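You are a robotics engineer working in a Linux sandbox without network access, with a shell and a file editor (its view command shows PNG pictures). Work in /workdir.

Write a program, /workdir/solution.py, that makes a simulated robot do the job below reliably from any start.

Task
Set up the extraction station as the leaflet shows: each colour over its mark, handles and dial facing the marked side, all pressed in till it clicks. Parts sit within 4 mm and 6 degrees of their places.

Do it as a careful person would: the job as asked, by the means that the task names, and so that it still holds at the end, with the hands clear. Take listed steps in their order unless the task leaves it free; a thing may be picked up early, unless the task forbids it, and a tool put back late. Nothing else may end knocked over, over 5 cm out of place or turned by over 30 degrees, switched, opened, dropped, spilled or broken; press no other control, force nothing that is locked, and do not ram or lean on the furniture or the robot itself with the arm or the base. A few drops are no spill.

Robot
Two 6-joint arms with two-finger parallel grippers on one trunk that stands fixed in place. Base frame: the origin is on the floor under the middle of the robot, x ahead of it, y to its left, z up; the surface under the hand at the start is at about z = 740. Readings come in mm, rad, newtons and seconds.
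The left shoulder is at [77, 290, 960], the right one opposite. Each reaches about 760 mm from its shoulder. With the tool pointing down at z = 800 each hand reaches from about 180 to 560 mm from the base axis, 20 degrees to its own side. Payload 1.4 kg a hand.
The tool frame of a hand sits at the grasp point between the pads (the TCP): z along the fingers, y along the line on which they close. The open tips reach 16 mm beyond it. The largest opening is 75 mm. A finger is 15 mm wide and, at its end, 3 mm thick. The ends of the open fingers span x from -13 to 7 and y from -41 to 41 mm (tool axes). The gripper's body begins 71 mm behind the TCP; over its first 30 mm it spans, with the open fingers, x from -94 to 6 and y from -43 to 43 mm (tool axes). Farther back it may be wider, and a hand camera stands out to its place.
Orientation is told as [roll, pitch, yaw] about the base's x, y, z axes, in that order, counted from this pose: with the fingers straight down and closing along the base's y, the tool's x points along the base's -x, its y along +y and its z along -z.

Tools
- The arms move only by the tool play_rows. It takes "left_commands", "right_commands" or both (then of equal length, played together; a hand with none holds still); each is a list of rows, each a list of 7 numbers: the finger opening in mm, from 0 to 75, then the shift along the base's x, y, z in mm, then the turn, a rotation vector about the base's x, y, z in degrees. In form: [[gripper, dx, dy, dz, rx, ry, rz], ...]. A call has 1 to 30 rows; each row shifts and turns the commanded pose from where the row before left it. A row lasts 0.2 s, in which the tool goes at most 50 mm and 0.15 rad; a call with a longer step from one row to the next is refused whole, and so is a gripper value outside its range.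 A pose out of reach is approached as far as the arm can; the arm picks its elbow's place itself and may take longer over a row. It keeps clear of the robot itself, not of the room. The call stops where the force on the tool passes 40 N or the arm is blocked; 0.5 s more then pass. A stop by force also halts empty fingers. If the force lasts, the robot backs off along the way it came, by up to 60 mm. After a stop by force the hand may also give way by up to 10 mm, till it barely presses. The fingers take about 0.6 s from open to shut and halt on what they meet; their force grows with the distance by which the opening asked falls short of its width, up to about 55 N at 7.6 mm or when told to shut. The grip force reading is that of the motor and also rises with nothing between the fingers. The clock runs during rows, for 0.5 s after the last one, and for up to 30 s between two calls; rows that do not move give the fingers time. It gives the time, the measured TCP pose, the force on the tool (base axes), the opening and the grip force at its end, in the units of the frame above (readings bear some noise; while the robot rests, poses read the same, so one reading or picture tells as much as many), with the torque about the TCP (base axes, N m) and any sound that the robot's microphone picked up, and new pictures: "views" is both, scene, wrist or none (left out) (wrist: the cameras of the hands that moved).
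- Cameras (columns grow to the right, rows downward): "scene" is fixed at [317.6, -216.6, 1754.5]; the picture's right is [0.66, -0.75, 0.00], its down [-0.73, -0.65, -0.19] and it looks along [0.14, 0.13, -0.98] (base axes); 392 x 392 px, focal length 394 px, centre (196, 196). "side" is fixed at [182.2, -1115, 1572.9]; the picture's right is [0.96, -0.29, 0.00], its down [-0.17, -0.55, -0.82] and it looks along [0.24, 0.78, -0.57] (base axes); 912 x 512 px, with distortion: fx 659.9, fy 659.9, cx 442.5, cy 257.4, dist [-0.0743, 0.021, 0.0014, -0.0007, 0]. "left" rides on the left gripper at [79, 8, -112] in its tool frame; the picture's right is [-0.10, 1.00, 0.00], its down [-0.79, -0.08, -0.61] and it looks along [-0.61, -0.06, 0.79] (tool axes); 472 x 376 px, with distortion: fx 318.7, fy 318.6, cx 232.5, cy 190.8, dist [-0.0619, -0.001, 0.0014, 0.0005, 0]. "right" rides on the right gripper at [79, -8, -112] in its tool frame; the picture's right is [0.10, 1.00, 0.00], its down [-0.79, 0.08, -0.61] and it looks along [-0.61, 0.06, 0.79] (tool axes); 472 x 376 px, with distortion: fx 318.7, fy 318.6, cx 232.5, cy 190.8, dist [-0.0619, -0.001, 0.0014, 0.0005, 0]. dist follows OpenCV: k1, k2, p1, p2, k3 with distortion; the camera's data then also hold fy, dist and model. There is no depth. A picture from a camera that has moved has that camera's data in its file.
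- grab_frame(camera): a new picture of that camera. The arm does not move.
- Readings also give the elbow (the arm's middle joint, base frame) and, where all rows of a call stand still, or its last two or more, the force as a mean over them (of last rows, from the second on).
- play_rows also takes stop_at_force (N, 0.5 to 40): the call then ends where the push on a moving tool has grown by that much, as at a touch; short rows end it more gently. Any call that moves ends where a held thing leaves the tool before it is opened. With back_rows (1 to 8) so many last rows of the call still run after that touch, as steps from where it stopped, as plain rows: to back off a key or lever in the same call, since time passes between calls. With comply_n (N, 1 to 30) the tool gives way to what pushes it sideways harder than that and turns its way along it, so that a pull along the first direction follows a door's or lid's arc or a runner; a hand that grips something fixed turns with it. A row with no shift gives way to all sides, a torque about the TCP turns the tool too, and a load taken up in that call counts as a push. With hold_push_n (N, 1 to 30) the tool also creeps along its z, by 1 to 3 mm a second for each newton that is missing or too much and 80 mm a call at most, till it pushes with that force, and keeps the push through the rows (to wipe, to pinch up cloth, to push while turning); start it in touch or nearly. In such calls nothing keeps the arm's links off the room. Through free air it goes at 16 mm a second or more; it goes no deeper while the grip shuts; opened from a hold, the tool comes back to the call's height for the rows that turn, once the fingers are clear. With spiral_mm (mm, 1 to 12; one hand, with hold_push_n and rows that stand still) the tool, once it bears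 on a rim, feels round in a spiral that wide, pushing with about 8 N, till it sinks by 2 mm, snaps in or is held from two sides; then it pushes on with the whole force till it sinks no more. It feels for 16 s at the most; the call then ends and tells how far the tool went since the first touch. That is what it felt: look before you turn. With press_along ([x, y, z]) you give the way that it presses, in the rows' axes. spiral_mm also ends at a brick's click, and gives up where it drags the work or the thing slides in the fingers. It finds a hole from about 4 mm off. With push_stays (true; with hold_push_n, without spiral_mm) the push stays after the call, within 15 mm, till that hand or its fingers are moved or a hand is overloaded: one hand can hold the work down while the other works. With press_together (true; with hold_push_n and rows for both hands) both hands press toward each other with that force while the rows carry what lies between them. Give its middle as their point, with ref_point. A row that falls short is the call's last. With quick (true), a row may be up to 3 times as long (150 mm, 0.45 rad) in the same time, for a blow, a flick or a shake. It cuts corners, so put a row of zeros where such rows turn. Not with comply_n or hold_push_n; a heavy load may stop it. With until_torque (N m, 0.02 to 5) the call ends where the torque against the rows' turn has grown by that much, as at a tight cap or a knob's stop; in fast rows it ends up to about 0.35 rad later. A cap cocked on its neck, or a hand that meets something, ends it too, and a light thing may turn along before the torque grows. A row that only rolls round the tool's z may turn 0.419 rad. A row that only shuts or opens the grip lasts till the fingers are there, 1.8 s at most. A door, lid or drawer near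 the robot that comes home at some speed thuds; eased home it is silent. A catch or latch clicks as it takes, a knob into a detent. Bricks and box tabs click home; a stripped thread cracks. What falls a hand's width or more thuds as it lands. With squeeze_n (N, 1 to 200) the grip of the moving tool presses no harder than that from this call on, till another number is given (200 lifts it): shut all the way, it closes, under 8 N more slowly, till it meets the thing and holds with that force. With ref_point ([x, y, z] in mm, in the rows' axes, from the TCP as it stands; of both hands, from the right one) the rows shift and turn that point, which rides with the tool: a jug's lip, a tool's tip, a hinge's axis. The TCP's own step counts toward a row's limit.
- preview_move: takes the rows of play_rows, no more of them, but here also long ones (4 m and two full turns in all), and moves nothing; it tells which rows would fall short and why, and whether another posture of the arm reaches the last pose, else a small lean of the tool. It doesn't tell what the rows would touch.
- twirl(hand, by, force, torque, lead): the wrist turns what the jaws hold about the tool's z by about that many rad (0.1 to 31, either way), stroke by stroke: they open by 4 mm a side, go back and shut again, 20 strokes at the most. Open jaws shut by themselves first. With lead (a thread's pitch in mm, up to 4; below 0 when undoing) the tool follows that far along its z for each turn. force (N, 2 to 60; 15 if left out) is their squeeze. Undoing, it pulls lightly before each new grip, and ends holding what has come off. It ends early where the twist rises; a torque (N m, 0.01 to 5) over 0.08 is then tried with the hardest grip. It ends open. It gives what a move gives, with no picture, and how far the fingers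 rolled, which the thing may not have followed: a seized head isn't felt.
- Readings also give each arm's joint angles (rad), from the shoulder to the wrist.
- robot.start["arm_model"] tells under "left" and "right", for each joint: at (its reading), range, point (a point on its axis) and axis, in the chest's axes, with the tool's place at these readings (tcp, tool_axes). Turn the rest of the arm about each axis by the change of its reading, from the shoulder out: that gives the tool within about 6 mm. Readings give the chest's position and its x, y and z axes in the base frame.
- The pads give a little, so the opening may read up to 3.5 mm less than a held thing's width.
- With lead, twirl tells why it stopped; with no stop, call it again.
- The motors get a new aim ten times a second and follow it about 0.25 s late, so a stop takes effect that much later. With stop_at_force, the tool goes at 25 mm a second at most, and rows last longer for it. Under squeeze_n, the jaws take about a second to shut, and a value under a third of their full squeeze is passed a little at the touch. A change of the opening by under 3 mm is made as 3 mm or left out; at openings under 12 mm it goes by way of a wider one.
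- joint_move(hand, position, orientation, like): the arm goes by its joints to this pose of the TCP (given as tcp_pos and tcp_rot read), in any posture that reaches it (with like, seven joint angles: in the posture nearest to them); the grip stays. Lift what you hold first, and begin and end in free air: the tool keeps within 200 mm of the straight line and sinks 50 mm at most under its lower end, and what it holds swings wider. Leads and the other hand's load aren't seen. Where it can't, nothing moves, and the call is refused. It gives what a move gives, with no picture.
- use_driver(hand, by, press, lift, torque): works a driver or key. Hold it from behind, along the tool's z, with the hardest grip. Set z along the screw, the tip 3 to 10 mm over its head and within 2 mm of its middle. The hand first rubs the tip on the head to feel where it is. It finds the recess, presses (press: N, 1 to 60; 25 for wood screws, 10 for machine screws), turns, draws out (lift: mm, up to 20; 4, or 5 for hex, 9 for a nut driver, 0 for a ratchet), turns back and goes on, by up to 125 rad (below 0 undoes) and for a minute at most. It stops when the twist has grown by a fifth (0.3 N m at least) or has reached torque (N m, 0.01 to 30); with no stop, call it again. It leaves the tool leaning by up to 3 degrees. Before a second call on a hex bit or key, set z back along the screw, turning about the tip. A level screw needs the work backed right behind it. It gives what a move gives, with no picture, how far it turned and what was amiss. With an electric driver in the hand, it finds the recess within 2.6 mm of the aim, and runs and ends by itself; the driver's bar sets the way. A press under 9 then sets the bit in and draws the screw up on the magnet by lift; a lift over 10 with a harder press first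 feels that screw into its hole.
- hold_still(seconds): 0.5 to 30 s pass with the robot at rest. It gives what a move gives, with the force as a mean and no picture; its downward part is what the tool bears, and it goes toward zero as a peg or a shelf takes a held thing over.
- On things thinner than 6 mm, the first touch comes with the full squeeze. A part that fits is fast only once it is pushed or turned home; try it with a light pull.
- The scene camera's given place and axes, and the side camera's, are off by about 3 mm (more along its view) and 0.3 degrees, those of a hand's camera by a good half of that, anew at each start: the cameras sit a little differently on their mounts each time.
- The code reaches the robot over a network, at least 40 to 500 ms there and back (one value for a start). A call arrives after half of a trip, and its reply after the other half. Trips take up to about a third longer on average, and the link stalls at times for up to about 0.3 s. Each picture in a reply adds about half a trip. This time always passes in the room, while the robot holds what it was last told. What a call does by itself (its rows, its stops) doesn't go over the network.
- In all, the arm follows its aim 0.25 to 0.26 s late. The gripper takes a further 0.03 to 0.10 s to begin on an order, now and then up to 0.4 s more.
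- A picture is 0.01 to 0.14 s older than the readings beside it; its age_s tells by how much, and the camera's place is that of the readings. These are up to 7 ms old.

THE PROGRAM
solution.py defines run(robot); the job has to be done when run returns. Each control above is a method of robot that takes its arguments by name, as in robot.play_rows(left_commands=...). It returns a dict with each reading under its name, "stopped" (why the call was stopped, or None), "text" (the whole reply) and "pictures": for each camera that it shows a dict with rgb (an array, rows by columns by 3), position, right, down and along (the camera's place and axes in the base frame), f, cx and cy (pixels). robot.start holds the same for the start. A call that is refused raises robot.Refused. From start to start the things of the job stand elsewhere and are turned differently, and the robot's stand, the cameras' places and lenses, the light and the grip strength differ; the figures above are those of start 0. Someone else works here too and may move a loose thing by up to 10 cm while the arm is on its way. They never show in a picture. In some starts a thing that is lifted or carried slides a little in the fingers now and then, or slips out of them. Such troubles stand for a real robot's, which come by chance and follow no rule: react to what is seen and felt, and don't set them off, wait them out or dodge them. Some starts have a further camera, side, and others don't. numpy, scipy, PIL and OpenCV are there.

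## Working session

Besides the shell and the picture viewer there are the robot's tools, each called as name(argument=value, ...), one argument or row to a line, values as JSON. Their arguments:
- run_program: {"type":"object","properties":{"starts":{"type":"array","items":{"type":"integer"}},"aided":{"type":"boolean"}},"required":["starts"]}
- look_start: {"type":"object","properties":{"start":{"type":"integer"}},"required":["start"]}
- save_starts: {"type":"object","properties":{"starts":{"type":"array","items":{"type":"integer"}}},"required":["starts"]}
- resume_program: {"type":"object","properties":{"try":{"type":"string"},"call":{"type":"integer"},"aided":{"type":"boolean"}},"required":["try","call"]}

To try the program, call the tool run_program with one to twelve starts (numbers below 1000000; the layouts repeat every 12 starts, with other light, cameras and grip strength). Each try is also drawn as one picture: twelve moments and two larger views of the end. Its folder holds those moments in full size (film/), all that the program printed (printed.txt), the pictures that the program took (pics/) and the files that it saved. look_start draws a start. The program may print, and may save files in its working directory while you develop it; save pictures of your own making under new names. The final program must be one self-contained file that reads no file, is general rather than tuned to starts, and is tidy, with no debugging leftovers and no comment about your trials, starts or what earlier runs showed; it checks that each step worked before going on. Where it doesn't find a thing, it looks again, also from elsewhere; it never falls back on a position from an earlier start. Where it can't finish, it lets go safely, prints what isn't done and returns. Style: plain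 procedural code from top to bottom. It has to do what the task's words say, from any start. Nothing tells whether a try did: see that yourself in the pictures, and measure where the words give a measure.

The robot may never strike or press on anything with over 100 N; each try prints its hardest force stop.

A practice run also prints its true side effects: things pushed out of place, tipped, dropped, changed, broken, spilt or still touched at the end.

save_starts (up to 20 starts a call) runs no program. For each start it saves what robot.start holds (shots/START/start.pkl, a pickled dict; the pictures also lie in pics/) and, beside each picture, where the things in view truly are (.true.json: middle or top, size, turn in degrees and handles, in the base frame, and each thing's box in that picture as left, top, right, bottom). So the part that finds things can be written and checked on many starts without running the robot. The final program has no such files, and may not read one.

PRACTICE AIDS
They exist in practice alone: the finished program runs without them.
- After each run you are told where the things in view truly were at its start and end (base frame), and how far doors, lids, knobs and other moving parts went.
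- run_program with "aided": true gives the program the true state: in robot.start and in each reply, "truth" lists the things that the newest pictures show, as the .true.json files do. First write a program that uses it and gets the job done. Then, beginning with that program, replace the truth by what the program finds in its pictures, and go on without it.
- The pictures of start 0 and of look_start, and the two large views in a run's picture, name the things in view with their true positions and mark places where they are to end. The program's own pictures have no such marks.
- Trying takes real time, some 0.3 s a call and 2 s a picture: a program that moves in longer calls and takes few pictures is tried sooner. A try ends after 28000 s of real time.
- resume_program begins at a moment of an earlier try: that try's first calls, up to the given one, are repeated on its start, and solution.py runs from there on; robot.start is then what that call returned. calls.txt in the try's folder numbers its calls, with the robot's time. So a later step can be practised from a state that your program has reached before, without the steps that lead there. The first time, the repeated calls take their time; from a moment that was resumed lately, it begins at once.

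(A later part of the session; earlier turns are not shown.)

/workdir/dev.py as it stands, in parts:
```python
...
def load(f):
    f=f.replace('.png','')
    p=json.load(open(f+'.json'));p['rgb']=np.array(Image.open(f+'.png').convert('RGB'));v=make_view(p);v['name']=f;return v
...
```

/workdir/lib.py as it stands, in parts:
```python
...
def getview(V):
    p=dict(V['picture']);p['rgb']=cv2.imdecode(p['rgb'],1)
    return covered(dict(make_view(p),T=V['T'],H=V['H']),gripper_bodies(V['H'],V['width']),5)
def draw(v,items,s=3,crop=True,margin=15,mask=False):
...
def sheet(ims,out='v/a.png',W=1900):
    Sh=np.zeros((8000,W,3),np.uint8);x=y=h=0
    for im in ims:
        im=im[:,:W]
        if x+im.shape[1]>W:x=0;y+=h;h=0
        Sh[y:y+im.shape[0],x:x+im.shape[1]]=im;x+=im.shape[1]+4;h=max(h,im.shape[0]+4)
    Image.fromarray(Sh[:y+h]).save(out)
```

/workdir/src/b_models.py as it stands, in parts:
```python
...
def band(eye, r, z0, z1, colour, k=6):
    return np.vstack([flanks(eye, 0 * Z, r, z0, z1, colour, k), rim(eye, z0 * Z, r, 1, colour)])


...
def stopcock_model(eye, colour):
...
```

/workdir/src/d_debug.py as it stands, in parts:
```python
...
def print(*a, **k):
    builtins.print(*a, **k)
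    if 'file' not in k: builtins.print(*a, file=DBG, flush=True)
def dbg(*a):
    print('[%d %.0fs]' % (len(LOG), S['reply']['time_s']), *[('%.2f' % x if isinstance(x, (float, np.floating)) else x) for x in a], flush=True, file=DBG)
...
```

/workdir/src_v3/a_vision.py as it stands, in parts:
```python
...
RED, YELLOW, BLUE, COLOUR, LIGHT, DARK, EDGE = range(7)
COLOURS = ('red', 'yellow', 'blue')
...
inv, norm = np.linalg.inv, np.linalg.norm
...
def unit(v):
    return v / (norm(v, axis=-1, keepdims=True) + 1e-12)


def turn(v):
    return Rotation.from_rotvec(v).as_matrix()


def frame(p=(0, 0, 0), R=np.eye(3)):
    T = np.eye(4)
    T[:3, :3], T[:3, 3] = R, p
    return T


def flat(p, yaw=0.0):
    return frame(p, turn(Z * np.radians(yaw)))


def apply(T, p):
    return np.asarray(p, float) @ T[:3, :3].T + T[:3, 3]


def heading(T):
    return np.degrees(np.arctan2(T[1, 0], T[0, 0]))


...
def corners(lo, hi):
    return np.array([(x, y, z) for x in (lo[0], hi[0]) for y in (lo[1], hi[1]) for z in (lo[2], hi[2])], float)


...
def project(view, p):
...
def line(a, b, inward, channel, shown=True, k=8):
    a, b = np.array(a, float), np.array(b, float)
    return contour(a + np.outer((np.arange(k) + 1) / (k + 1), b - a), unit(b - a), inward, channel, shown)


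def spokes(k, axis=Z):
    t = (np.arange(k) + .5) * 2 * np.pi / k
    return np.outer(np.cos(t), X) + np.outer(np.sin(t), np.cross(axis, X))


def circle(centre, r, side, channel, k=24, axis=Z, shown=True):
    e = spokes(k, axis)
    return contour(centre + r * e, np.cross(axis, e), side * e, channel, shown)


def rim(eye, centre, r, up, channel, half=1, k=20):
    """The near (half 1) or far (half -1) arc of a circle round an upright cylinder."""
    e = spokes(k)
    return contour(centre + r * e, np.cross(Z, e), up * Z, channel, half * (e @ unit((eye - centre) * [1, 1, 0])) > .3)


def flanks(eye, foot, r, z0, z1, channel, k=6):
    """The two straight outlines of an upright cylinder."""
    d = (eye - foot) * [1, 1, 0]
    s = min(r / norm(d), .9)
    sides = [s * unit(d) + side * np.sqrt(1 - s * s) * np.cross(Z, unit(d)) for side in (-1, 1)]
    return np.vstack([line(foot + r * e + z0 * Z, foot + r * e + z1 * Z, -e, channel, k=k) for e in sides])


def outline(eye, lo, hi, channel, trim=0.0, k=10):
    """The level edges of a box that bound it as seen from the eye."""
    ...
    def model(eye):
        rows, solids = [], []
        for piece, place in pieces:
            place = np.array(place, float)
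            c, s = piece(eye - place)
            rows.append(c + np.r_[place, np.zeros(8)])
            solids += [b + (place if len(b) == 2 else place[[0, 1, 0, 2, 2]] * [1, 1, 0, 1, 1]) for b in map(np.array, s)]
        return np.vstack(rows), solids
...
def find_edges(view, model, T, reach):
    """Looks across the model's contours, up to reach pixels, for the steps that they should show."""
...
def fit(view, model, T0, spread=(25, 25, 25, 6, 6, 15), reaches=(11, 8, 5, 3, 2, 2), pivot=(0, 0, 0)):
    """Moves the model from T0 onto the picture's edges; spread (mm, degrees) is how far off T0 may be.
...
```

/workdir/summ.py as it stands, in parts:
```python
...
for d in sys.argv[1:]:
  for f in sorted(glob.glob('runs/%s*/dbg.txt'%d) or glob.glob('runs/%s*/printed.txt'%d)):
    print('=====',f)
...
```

View /workdir/v/a.png

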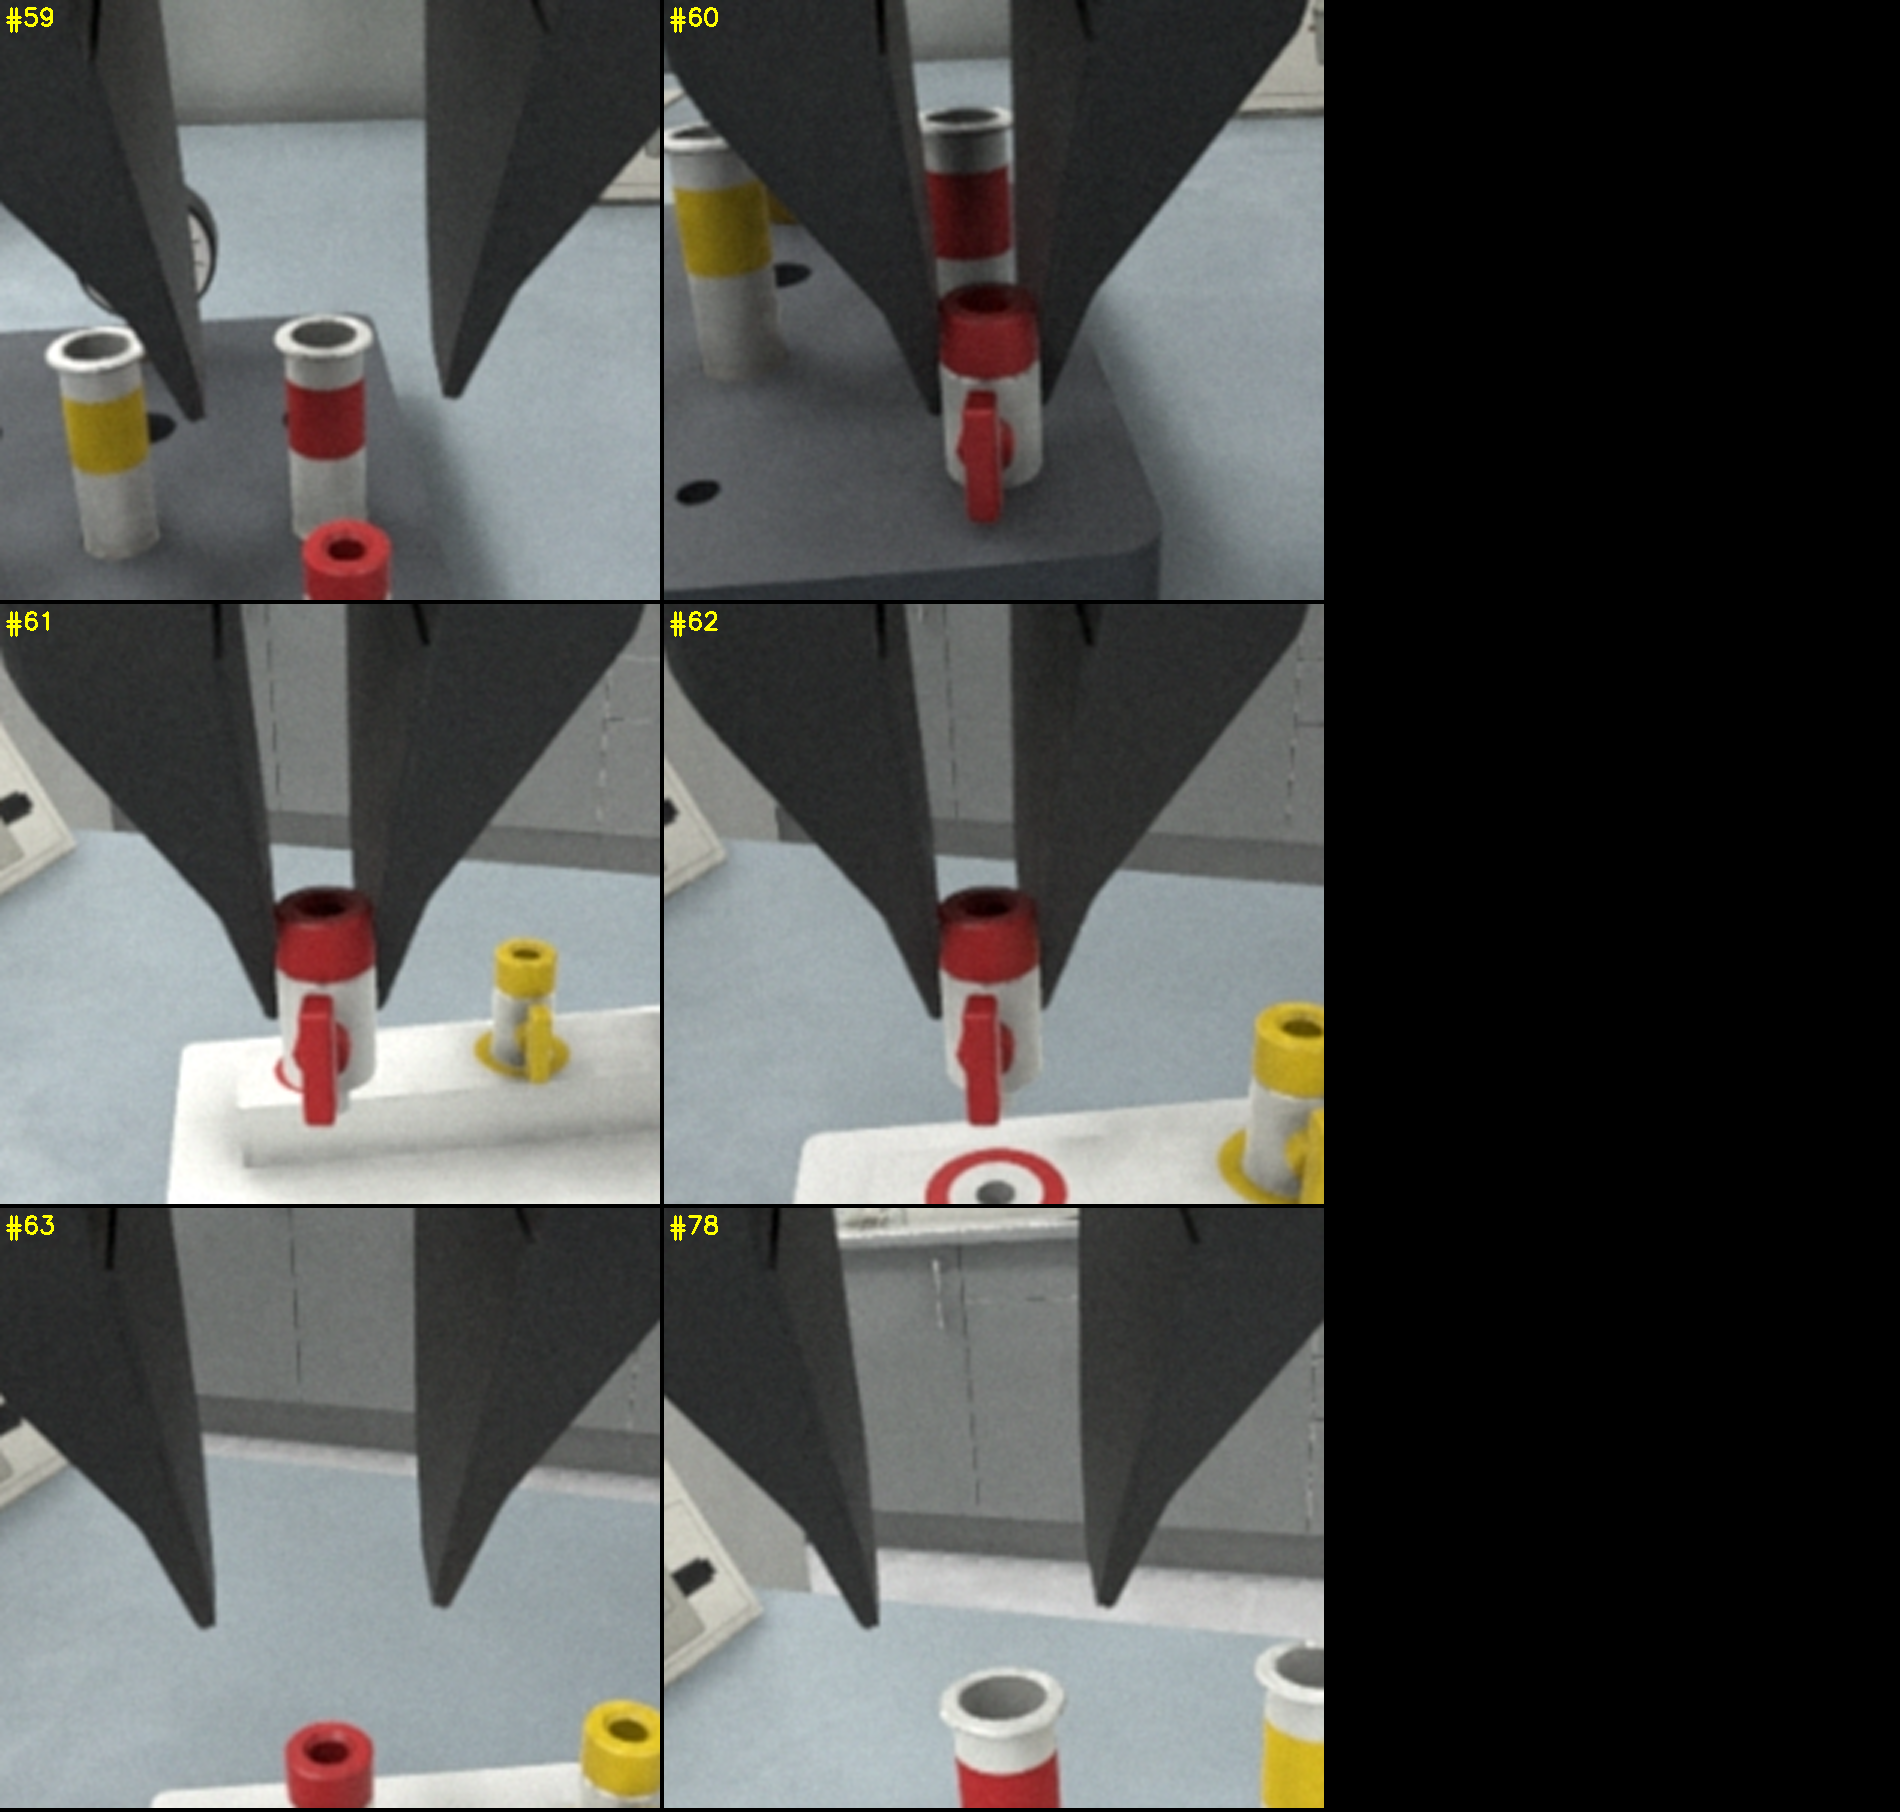

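```bash
cd /workdir; cat lib.py; ls runs | tr '\n' ' '
```

```text
import sys,time,json,pickle,glob
dbg_resume=lambda r:False
dbg_try=dbg=dbg_fit=lambda *a:None
for _f in ['a_vision','b_models','c_arm','e_steps']: exec(compile(open(f'/workdir/src/{_f}.py').read(),_f,'exec'))
from PIL import Image
np.set_printoptions(precision=1,suppress=True,linewidth=220)
class _R: start=pickle.load(open('/workdir/shots/0/start.pkl','rb'))
wake(_R)
def runlog(n):
    n=str(n).split('s')
    d=sorted(glob.glob(f'/workdir/runs/{int(n[0]):03d}_*'+('start'+n[1] if len(n)>1 else '')))[0]
    return pickle.load(open(d+'/log.pkl','rb'))
def getview(V):
    p=dict(V['picture']);p['rgb']=cv2.imdecode(p['rgb'],1)
    return covered(dict(make_view(p),T=V['T'],H=V['H']),gripper_bodies(V['H'],V['width']),5)
def draw(v,items,s=3,crop=True,margin=15,mask=False):
    im=v['rgb'].copy()
    if mask: im[v['free']==0,2]|=64
    im=cv2.resize(im,None,fx=s,fy=s,interpolation=cv2.INTER_CUBIC);al=[]
    for model,T in items:
        p,uv,n,w=find_edges(v,model,T,2)
        m=project(v,apply(T,p));al.append(m)
        for a,b,nn,ww in zip(m,uv,n,w):
            ok=ww>0.3 and abs((a-b)@nn)<1
            cv2.circle(im,tuple(np.round(((a+.5)*s-.5)*16).astype(int)),20,(0,255,0) if ok else (255,0,255),-1,cv2.LINE_AA,4)
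    al=np.vstack(al) if al else []
    if crop and len(al):
        lo=np.maximum(al.min(0)-margin,0).astype(int)*s;hi=(al.max(0)+margin).astype(int)*s
        im=im[lo[1]:hi[1],lo[0]:hi[0]]
    return np.ascontiguousarray(im[::-1,::-1])
def sheet(ims,out='v/a.png',W=1900):
    Sh=np.zeros((8000,W,3),np.uint8);x=y=h=0
    for im in ims:
        im=im[:,:W]
        if x+im.shape[1]>W:x=0;y+=h;h=0
        Sh[y:y+im.shape[0],x:x+im.shape[1]]=im;x+=im.shape[1]+4;h=max(h,im.shape[0]+4)
    Image.fromarray(Sh[:y+h]).save(out)
002_start0 003_start0 004_start0 005_start0 006_start0 007_start1 008_start1 009_start1 010_start1 011_start1 012_start1 013_start1 015_start0 016_start0 016_start2 016_start3 017_start0 018_start3 019_start5 020_start5 021_start4 021_start6 021_start7 022_start10 022_start11 022_start12 022_start13 022_start14 022_start15 022_start16 022_start17 022_start18 022_start19 022_start8 022_start9 023_start18 024_start18 025_start18 026_start16 026_start18 026_start19 026_start2 026_start20 026_start21 026_start22 026_start23 026_start24 026_start25 026_start26 026_start27 
```

```bash
cd /workdir; cat > ds1.py <<'E'
from lib import *
out=[]
for d in sorted(glob.glob('runs/02[26]_start*')):
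    try: L,V=pickle.load(open(d+'/log.pkl','rb'))
    except Exception as e: print(d,e);continue
    for i,v in enumerate(V):
        f=v.get('fits',[])
        st=[x for x in f if isinstance(x[0],tuple) and x[0][0]=='stopcock']
        host=[x for x in f if x[0] in('top','stand')]
        if not st or not host or not v['truth']: continue
        c=st[-1][0][1]
        t=[x for x in v['truth'] if COLOURS[c]+' stop' in x['name']]
        h=[x for x in v['truth'] if ('tank top' if host[-1][0]=='top' else 'stand') in x['name']]
        if not t or not h: continue
        rel=(t[0]['yaw']-h[0]['yaw']+180)%360-180
        est=(heading(st[-1][1])-heading(host[-1][1])+180)%360-180
        out.append(dict(run=d[5:],i=i,V={k:v[k] for k in('picture','H','T','width','hand')},c=c,T=st[-1][1],share=st[-1][2],met=st[-1][3],host=host[-1][0],Th=host[-1][1],rel=rel,est=est,held=v['width']<16,true=t[0],htrue=h[0]))
pickle.dump(out,open('ds1.pkl','wb'))
for held in (True,False):
  for host in('stand','top'):
    o=[x for x in out if x['held']==held and x['host']==host]
    if not o: continue
    e=np.array([(x['est']-x['rel']+180)%360-180 for x in o]);r=np.array([x['rel'] for x in o])
    print(held,host,len(o),'err mean %.1f sd %.1f max %.1f'%(e.mean(),e.std(),abs(e).max()),'rel sd %.1f'%r.std(),np.sort(r)[[0,1,2,3,-4,-3,-2,-1]])
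    print([(x['run'],x['i'],x['rel'],round(x['est'],1)) for x,ee in zip(o,e) if abs(ee)>3.5])
E
OMP_NUM_THREADS=1 python3 ds1.py
```

```text
True stand 77 err mean 0.7 sd 1.4 max 9.6 rel sd 1.9 [-10.  -6.  -4.  -4.   1.   2.   2.   3.]
[('022_start11', 56, -4.0, np.float64(-0.4)), ('026_start27', 60, -10.0, np.float64(-0.4))]
True top 260 err mean 0.3 sd 1.1 max 9.0 rel sd 1.3 [-10.  -9.  -4.  -4.   1.   1.   1.   2.]
[('022_start11', 57, -4.0, np.float64(-0.2)), ('026_start27', 61, -10.0, np.float64(-1.0)), ('026_start27', 62, -9.0, np.float64(-0.3))]
False top 72 err mean -0.1 sd 0.9 max 6.7 rel sd 1.3 [-8. -2. -2. -2.  1.  1.  1.  2.]
[('026_start27', 63, -8.0, np.float64(-1.3))]
```

```bash
cd /workdir; cat > an18.py <<'E'
from lib import *
D=pickle.load(open('ds1.pkl','rb'))
sel=[x for x in D if (x['run'],x['i']) in [('026_start27',60),('026_start27',62),('026_start27',63),('022_start11',56),('022_start11',57),('026_start27',58),('026_start27',57),('026_start27',53),('026_start22',50)]]
ims=[]
for x in sel:
    v=getview(x['V']);T=x['T']@frame(R=turn(Z*np.radians(x['rel']-x['est'])))
    m=lambda eye:stopcock_model(eye,x['c'])
    im=draw(v,[(m,T)],8,margin=10);cv2.putText(im,'%s %d %d'%(x['run'][4:],x['i'],x['rel']),(5,25),0,.7,(255,255,0),2);ims.append(im)
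sheet(ims)
E
OMP_NUM_THREADS=1 python3 an18.py
```

```text
(no output)
```

View /workdir/v/a.png

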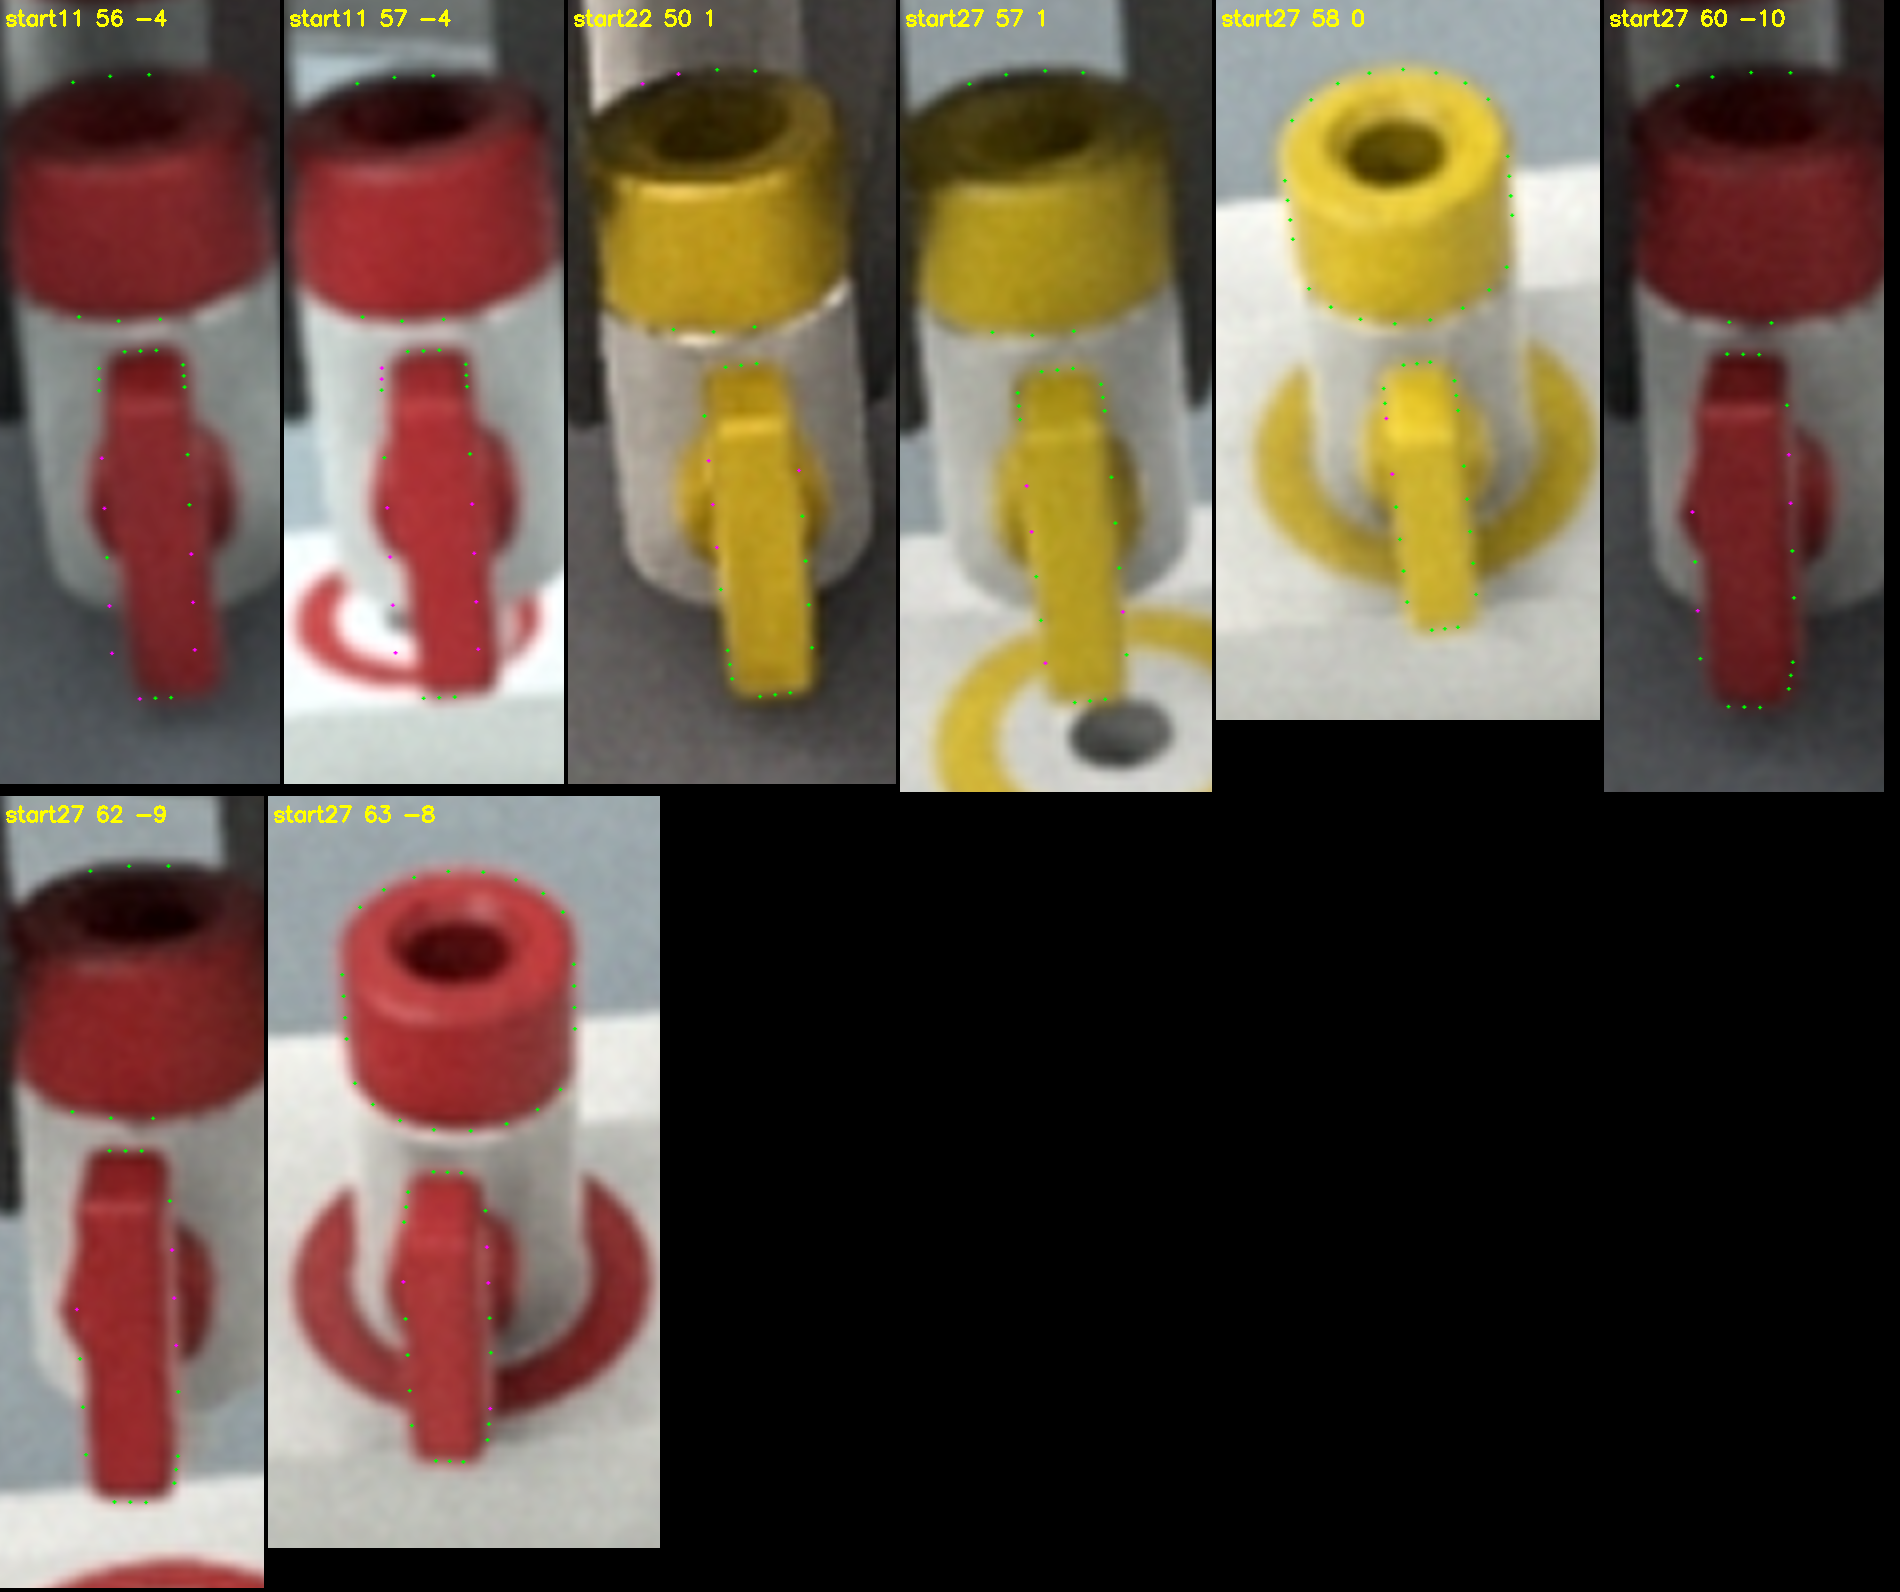

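```bash
cd /workdir; cat > an19.py <<'E'
from lib import *
D=pickle.load(open('ds1.pkl','rb'))
D=[x for x in D if x['run'].startswith('026')]
rng=np.random.default_rng(0)
sel=[D[i] for i in rng.permutation(len(D))[:70]]
# measure the contours against the model at the true yaw
def probe(name,mk):
    res=[]
    for x in sel:
        v=getview(x['V']);v['free']=np.ones_like(v['free'])
        T=x['T']
        if abs(x['rel']-x['est'])>2: continue
        p,uv,n,w=find_edges(v,lambda eye:(mk(eye,x['c']),[]),T,3)
        m=project(v,apply(T,p));sc=v['f'][0]/apply(inv(v['T']),T[:3,3]+20*Z)[2]
        e=((uv-m)*n).sum(1)/sc
        res+=[(x['held'],pp[0]>0,pp[2],ee,ww) for pp,ee,ww in zip(p,e,w)]
    r=np.array(res,float)
    for held in(1,0):
        for side in(0,1):
            k=(r[:,0]==held)&(r[:,1]==side)
            print(name,'held',held,'side',side,' '.join('z%.0f:%.2f(%.2f,%.0f%%)'%(z,np.median(r[kk,3]) if kk.any() else 9,1.5*np.median(abs(r[kk,3]-np.median(r[kk,3]))) if kk.any() else 9,100*kk.sum()/k2.sum()) for z in np.unique(r[k,2].round(1)) for k2 in [k&(r[:,2].round(1)==z)] for kk in [k2&(r[:,4]>.5)]))
probe('body',lambda eye,c:flanks(eye,0*Z,6.9,8,26,EDGE,6))
probe('collar',lambda eye,c:flanks(eye,0*Z,6.9,26.5,34.7,c,4))
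for y in (-6.5,-8,-10):
  probe('hub%g'%y,lambda eye,c:circle(np.array([0,y,18]),3.8,-1,c,16,Y,abs(spokes(16,Y)[:,0])>.7))
probe('handle',lambda eye,c:np.vstack([line((s*2.1,-15.8,9.4),(s*2.1,-15.8,26.5),-s*X,c,k=8) for s in(-1,1)]))
E
OMP_NUM_THREADS=1 python3 an19.py
```

```text
body held 1 side 0 z11:-0.16(0.28,93%) z13:-0.15(0.29,93%) z16:-0.10(0.16,98%) z18:0.06(0.50,100%) z21:0.35(0.36,98%) z23:0.47(0.36,91%)
body held 1 side 1 z11:-0.05(0.61,80%) z13:-0.08(0.43,93%) z16:-0.15(0.27,95%) z18:-0.21(0.32,100%) z21:-0.11(0.30,100%) z23:-0.04(0.33,96%)
body held 0 side 0 z11:-0.38(0.10,78%) z13:-0.31(0.07,78%) z16:-0.16(0.25,89%) z18:0.52(0.08,44%) z21:0.31(0.06,44%) z23:0.55(0.18,89%)
body held 0 side 1 z11:-0.34(0.25,89%) z13:-0.26(0.44,100%) z16:-0.22(0.84,100%) z18:0.32(0.15,89%) z21:0.27(0.16,89%) z23:0.21(0.16,100%)
collar held 1 side 0 z28:0.35(0.38,95%) z30:0.17(0.44,91%) z31:0.22(0.52,96%) z33:0.16(0.63,95%)
collar held 1 side 1 z28:0.22(0.29,98%) z30:0.14(0.29,100%) z31:0.18(0.26,96%) z33:0.14(0.38,93%)
collar held 0 side 0 z28:0.07(0.10,100%) z30:0.07(0.08,100%) z31:0.05(0.08,100%) z33:-0.05(0.03,100%)
collar held 0 side 1 z28:0.08(0.06,100%) z30:0.09(0.13,100%) z31:0.10(0.10,100%) z33:0.02(0.05,100%)
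hub-6.5 held 1 side 0 z16:-0.98(0.15,100%) z17:-0.03(0.12,100%) z19:0.44(0.16,100%) z20:0.76(0.14,100%)
hub-6.5 held 1 side 1 z16:-0.74(0.96,82%) z17:0.01(0.34,100%) z19:0.63(0.16,100%) z20:0.45(0.21,100%)
hub-6.5 held 0 side 0 z16:-1.12(0.26,100%) z17:0.02(0.05,100%) z19:0.54(0.10,100%) z20:0.67(0.10,100%)
hub-6.5 held 0 side 1 z16:-1.09(0.67,100%) z17:0.07(0.37,100%) z19:0.73(0.13,100%) z20:0.66(0.19,100%)
hub-8 held 1 side 0 z16:-0.88(0.11,100%) z17:-0.17(0.10,100%) z19:0.12(0.13,100%) z20:0.18(0.11,100%)
hub-8 held 1 side 1 z16:-1.07(0.12,100%) z17:-0.17(0.20,100%) z19:0.37(0.24,100%) z20:0.27(0.21,100%)
hub-8 held 0 side 0 z16:-0.99(0.12,100%) z17:-0.16(0.09,100%) z19:0.08(0.07,100%) z20:-0.04(0.06,100%)
hub-8 held 0 side 1 z16:-1.16(0.16,100%) z17:-0.16(0.20,100%) z19:0.13(0.20,100%) z20:0.05(0.09,100%)
hub-10 held 1 side 0 z16:-0.47(0.08,100%) z17:-0.19(0.08,100%) z19:-0.13(0.14,100%) z20:-0.45(0.17,100%)
hub-10 held 1 side 1 z16:-0.44(0.15,100%) z17:-0.16(0.12,100%) z19:0.09(0.28,100%) z20:-0.07(0.24,100%)
hub-10 held 0 side 0 z16:-0.39(0.06,100%) z17:-0.13(0.07,100%) z19:-0.20(0.08,100%) z20:-0.76(0.13,100%)
hub-10 held 0 side 1 z16:-0.44(0.13,100%) z17:-0.09(0.18,100%) z19:-0.12(0.12,100%) z20:-0.52(0.23,100%)
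handle held 1 side 0 z11:-0.09(0.12,98%) z13:-0.17(0.14,100%) z15:-0.19(0.14,98%) z17:-0.22(0.15,100%) z19:-0.24(0.28,84%) z21:0.09(0.17,57%) z23:0.15(0.20,50%) z25:-0.26(0.53,82%)
handle held 1 side 1 z11:0.03(0.10,93%) z13:0.01(0.11,96%) z15:0.02(0.07,100%) z17:-0.00(0.08,100%) z19:-0.23(0.23,98%) z21:-0.77(0.80,98%) z23:-0.68(0.72,96%) z25:-0.15(0.27,96%)
handle held 0 side 0 z11:0.10(0.05,100%) z13:-0.03(0.05,100%) z15:0.02(0.06,100%) z17:0.04(0.11,100%) z19:-0.02(0.15,100%) z21:-0.35(0.39,100%) z23:-1.21(0.07,33%) z25:-1.53(0.01,22%)
handle held 0 side 1 z11:0.04(0.08,100%) z13:-0.04(0.05,100%) z15:0.03(0.08,100%) z17:0.12(0.07,100%) z19:0.01(0.17,100%) z21:-0.18(0.29,100%) z23:-0.70(0.97,78%) z25:-1.32(0.28,67%)
```

```bash
cd /workdir; cat > an20.py <<'E'
from lib import *
D=pickle.load(open('ds1.pkl','rb'))
rng=np.random.default_rng(0)
sel=[x for x in D if abs(x['rel'])>2.5]+[D[i] for i in rng.permutation(len(D))[:110]]
def new_model(eye, colour):
    lo, hi = np.array([-2.1, -15.8, 9.4]), np.array([2.1, -10.2, 26.5])
    c = [band(eye, 6.9, 26.5, 34.7, colour, 4), rim(eye, 34.7 * Z, 6.9, -1, colour, -1), outline(eye, lo, hi, colour, .5, 3),
         flanks(eye, 0 * Z, 7, 9, 20, EDGE, 5)]
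    for p in corners(lo, hi)[::2]:
        out = np.sign(p - (lo + hi) / 2) * [1, 1, 0]
        facing = out * (eye - p) > 0
        c.append(line(p, p + Z * (9 if out[1] < 0 else 5), -unit(out), colour, facing[0] != facing[1], 6))
    c += [line((3.85 * side, -6.5, 18), (3.85 * side, -10, 18), -side * X, colour, k=3) for side in (-1, 1)]
    return np.vstack(c), [(0, 0, 6.9, 8, 33), (lo, hi)]
def trial(tag,model,unmask,yaws,syaw,reaches=(6,4,2,2),lat=.15):
    E=[];SH=[];t=time.time()
    r2=np.random.default_rng(1)
    for x in sel:
        v=x.setdefault('v',None) or getview(x['V']);x['v']=v
        if unmask and x['held']: v=dict(v,free=np.ones_like(v['free']))
        T0=x['T']@flat(0*Z,x['rel']-x['est']+r2.uniform(-11,11))
        if x['held']: sp=(lat,.5,3,2,1,syaw)
        else: sp=(1,1,4,1,1,syaw)
        m=lambda eye:model(eye,x['c'])
        T,sh,met=max((fit(v,m,T0@flat(0*Z,y),sp,reaches,31*Z) for y in yaws),key=lambda f:f[2])
        E.append((heading(T)-heading(x['Th'])-x['rel']+180)%360-180);SH.append(sh)
    E=np.array(E);h=np.array([x['held'] for x in sel])
    print(tag,'held: mean %.2f sd %.2f max %.1f | free: mean %.2f sd %.2f max %.1f | share %.2f min %.2f | %.0f ms'%(E[h].mean(),E[h].std(),abs(E[h]).max(),E[~h].mean(),E[~h].std(),abs(E[~h]).max(),np.mean(SH),min(SH),1e3*(time.time()-t)/len(sel)),[(x['run'][4:],x['i'],round(e)) for x,e in zip(sel,E) if abs(e)>3][:8],flush=True)
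if __name__=='__main__':
    trial('old',stopcock_model,0,[0],3)
    trial('old multi',stopcock_model,0,[-8,0,8],5)
    trial('new',new_model,1,[0],8)
    trial('new multi',new_model,1,[-8,0,8],5)
    trial('new multi masked',new_model,0,[-8,0,8],5)
    trial('new multi lat',new_model,1,[-8,0,8],5,lat=.5)
    trial('new multi 10',new_model,1,[-8,0,8],10)
E
OMP_NUM_THREADS=1 python3 an20.py
```

```text
old held: mean -0.10 sd 4.02 max 11.9 | free: mean 0.83 sd 5.01 max 10.4 | share 0.73 min 0.22 | 27 ms [('start11', 56, 6), ('start11', 57, -8), ('start11', 58, 5), ('start8', 52, -10), ('start19', 56, -5), ('start27', 60, 10), ('start27', 61, 9), ('start15', 59, -7)]
old multi held: mean 0.40 sd 0.86 max 3.3 | free: mean -0.23 sd 0.47 max 1.1 | share 0.83 min 0.55 | 27 ms [('start11', 56, 3)]
new held: mean 0.07 sd 0.56 max 2.5 | free: mean 0.39 sd 0.52 max 1.2 | share 0.88 min 0.64 | 12 ms []
new multi held: mean 0.06 sd 0.59 max 3.2 | free: mean 0.30 sd 0.57 max 1.3 | share 0.88 min 0.64 | 39 ms [('start11', 56, 3)]
new multi masked held: mean 0.18 sd 0.89 max 4.0 | free: mean 0.30 sd 0.57 max 1.3 | share 0.93 min 0.62 | 34 ms [('start11', 56, 4)]
new multi lat held: mean -0.02 sd 0.52 max 1.6 | free: mean 0.30 sd 0.57 max 1.3 | share 0.88 min 0.70 | 37 ms []
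new multi 10 held: mean 0.06 sd 0.54 max 2.0 | free: mean 0.34 sd 0.50 max 1.2 | share 0.88 min 0.64 | 37 ms []
```

```bash
cd /workdir; cat > an21.py <<'E'
from lib import *
import re
rows=[]
for d in sorted(glob.glob('runs/%s_start*'%sys.argv[1])):
    L,V=pickle.load(open(d+'/log.pkl','rb'))
    lines=open(d+'/dbg.txt').read().split('\n');part=None
    for j,l in enumerate(lines):
        m=re.match(r'\[(\d+) .*grip (\w+ (stopcock|cartridge)|gauge)',l)
        if m: part=m.group(2)
        m=re.match(r'\[(\d+) .*entry (\d+) \[([^\]]*)\]',l)
        if m and part and sys.argv[2] in part:
            n,k=int(m.group(1)),int(m.group(2));off=np.array(m.group(3).split(),float)
            tr=L[n-1]['reply']['truth'];c=COLOURS.index(part.split()[0])
            t=[x for x in tr if COLOURS[c]+dict(stopcock=' stop',cartridge=' sorb')[part.split()[1]] in x['name']][0]
            h=[x for x in tr if 'tank top' in x['name']][0]
            # where it finally sits, by the last truth before the next grip
            nn=next(int(re.match(r'\[(\d+)',q).group(1)) for q in lines[j:] if '=====' in q)
            tr2=L[nn-1]['reply']['truth'];t2=[x for x in tr2 if x['name']==t['name']][0];h2=[x for x in tr2 if 'tank top' in x['name']][0]
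            R=turn(Z*np.radians(h['yaw']))
            e=R.T@((np.array(t['centre'])-h['centre'])-(np.array(t2['centre'])-h2['centre']))
            sun=R.T@(.55*np.sqrt(max(k-1,0))*turn(2.4*k*Z)@X);o=R.T@off[:3]
            miss='MISSED' in lines[j+1] or 'MISSED' in lines[j+2]
            rows.append((k,miss,*e,*sun[:2],*o))
            if k or miss: print(d[9:],part,k,'MISS' if miss else 'in  ','true off',e,'tilt',t['tilt'],'sun',sun[:2],'hand off',o,' -> vision err',e[:2]-sun[:2]-o[:2])
r=np.array(rows);k=r[:,0]==0
print('first tries',k.sum(),'missed',r[k,1].sum(),'hand off sd',r[k,7:9].std(0),'mean',r[k,7:9].mean(0).round(2).tolist())
k=r[:,1]==0
print('at success: sun+hand off mean',(r[k,5:7]+r[k,7:9]).mean(0).round(2).tolist(),(r[k,5:7]+r[k,7:9]).std(0))
E
OMP_NUM_THREADS=1 python3 an21.py 026 stopcock
```

```text
start2 blue stopcock 0 MISS true off [-1.3 -0.6  7. ] tilt 1 sun [0. 0.] hand off [-0.1  1.2  6.7]  -> vision err [-1.2 -1.8]
start2 blue stopcock 1 in   true off [-0.9  0.3  1. ] tilt 1 sun [0. 0.] hand off [0.4 1.1 0.6]  -> vision err [-1.4 -0.8]
start2 red stopcock 0 MISS true off [0. 0. 6.] tilt 0 sun [0. 0.] hand off [-0.2  1.6  6. ]  -> vision err [ 0.2 -1.6]
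start2 red stopcock 1 MISS true off [-0.9  0.3  7. ] tilt 1 sun [0. 0.] hand off [-0.7  1.   6.1]  -> vision err [-0.2 -0.7]
start2 red stopcock 2 MISS true off [-0.9  0.3  7. ] tilt 1 sun [0.1 0.5] hand off [-0.8  0.8  5.6]  -> vision err [-0.3 -1. ]
start2 red stopcock 3 in   true off [1.3 0.6 1. ] tilt 2 sun [-0.7 -0.4] hand off [1.1 0.6 1. ]  -> vision err [0.9 0.4]
start20 red stopcock 0 MISS true off [0. 0. 6.] tilt 0 sun [0. 0.] hand off [0.  0.9 6.4]  -> vision err [-0.  -0.9]
start20 red stopcock 1 MISS true off [-1.2  2.6  7. ] tilt 1 sun [0. 0.] hand off [-1.2  2.7  6.7]  -> vision err [ 0.1 -0.1]
start20 red stopcock 2 in   true off [0. 0. 1.] tilt 1 sun [0.2 0.5] hand off [-0.7 -0.3  1. ]  -> vision err [ 0.6 -0.3]
start21 yellow stopcock 0 MISS true off [1.3 0.4 6. ] tilt 1 sun [0. 0.] hand off [1.6 0.7 6. ]  -> vision err [-0.3 -0.3]
start21 yellow stopcock 1 MISS true off [-3.1  0.5  8. ] tilt 1 sun [0. 0.] hand off [0.2 1.5 6.2]  -> vision err [-3.3 -1. ]
start21 yellow stopcock 2 in   true off [0. 0. 1.] tilt 1 sun [0.2 0.5] hand off [0.3 0.1 1.1]  -> vision err [-0.5 -0.6]
start24 red stopcock 0 MISS true off [0. 0. 6.] tilt 1 sun [0. 0.] hand off [0.8 0.2 5.9]  -> vision err [-0.8 -0.2]
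start24 red stopcock 1 MISS true off [-2.3  2.2  7. ] tilt 1 sun [0. 0.] hand off [-0.2  2.3  6.4]  -> vision err [-2.1 -0.1]
start24 red stopcock 2 MISS true off [1.3 0.5 7. ] tilt 1 sun [0.2 0.5] hand off [0.3 1.2 6.5]  -> vision err [ 0.8 -1.2]
start24 red stopcock 3 MISS true off [0. 0. 6.] tilt 1 sun [-0.7 -0.3] hand off [0.6 0.9 5.9]  -> vision err [ 0.1 -0.6]
start24 red stopcock 4 MISS true off [1.3 0.5 7. ] tilt 0 sun [ 0.9 -0.3] hand off [0.4 0.8 5.8]  -> vision err [ 0.  -0.1]
start24 red stopcock 5 MISS true off [-0.5  1.3  7. ] tilt 1 sun [-0.6  0.9] hand off [0.5 1.  6.5]  -> vision err [-0.4 -0.6]
start24 red stopcock 6 in   true off [0. 0. 1.] tilt 1 sun [-0.2 -1.2] hand off [0.3 1.7 0.5]  -> vision err [-0.1 -0.5]
start25 yellow stopcock 0 MISS true off [-1.9  0.7  7. ] tilt 2 sun [0. 0.] hand off [-0.7  1.2  7.5]  -> vision err [-1.2 -0.5]
start25 yellow stopcock 1 in   true off [0. 0. 1.] tilt 2 sun [0. 0.] hand off [1.1 0.7 0.7]  -> vision err [-1.1 -0.7]
start26 blue stopcock 0 MISS true off [2.2 0.3 7. ] tilt 1 sun [0. 0.] hand off [0.2 1.3 5.7]  -> vision err [ 2. -1.]
start26 blue stopcock 1 in   true off [ 0.6 -1.3  1. ] tilt 1 sun [0. 0.] hand off [ 0.3 -0.5  0.3]  -> vision err [ 0.3 -0.7]
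start26 yellow stopcock 0 MISS true off [1.3 0.6 6. ] tilt 1 sun [0. 0.] hand off [0.6 1.3 6.2]  -> vision err [ 0.6 -0.6]
start26 yellow stopcock 1 MISS true off [0.7 1.9 7. ] tilt 1 sun [0. 0.] hand off [0.2 1.8 6.3]  -> vision err [0.4 0.1]
start26 yellow stopcock 2 MISS true off [0.3 0.9 7. ] tilt 1 sun [0.1 0.5] hand off [-0.   0.5  6. ]  -> vision err [ 0.2 -0.1]
start26 yellow stopcock 3 MISS true off [-1.2  2.5  7. ] tilt 1 sun [-0.6 -0.4] hand off [-1.2  3.   6.5]  -> vision err [0.6 0. ]
start26 yellow stopcock 4 MISS true off [1.3 0.6 6. ] tilt 1 sun [ 0.9 -0.1] hand off [-0.2  0.7  5.4]  -> vision err [0.5 0.1]
start26 yellow stopcock 5 MISS true off [0. 0. 7.] tilt 1 sun [-0.7  0.9] hand off [0.5 0.  5.6]  -> vision err [ 0.1 -0.9]
start26 yellow stopcock 6 in   true off [ 0.9 -0.3  4. ] tilt 1 sun [-0.1 -1.2] hand off [0.4 1.5 2.9]  -> vision err [ 0.6 -0.5]
start26 red stopcock 0 MISS true off [ 0.9 -0.3  7. ] tilt 1 sun [0. 0.] hand off [0.4 0.5 6.3]  -> vision err [ 0.6 -0.8]
start26 red stopcock 1 MISS true off [ 0.9 -0.3  6. ] tilt 1 sun [0. 0.] hand off [-1.4 -0.5  5.1]  -> vision err [2.4 0.1]
start26 red stopcock 2 MISS true off [0. 0. 6.] tilt 1 sun [0.1 0.5] hand off [-0.2 -0.3  5.3]  -> vision err [ 0.1 -0.3]
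start26 red stopcock 3 in   true off [0. 0. 3.] tilt 1 sun [-0.6 -0.4] hand off [0.6 0.3 2.2]  -> vision err [0.  0.1]
start27 blue stopcock 0 MISS true off [ 0.9 -0.4  8. ] tilt 1 sun [0. 0.] hand off [1.6 0.5 5.4]  -> vision err [-0.7 -0.9]
start27 blue stopcock 1 MISS true off [-2.2 -0.1  6. ] tilt 1 sun [0. 0.] hand off [0.6 0.6 6.2]  -> vision err [-2.8 -0.8]
start27 blue stopcock 2 in   true off [0. 0. 1.] tilt 2 sun [0.2 0.5] hand off [-0.2  0.2  0.1]  -> vision err [ 0.1 -0.7]
first tries 36 missed 10.0 hand off sd [0.6 0.5] mean [0.25, 0.61]
at success: sun+hand off mean [0.2, 0.45] [0.5 0.5]
```

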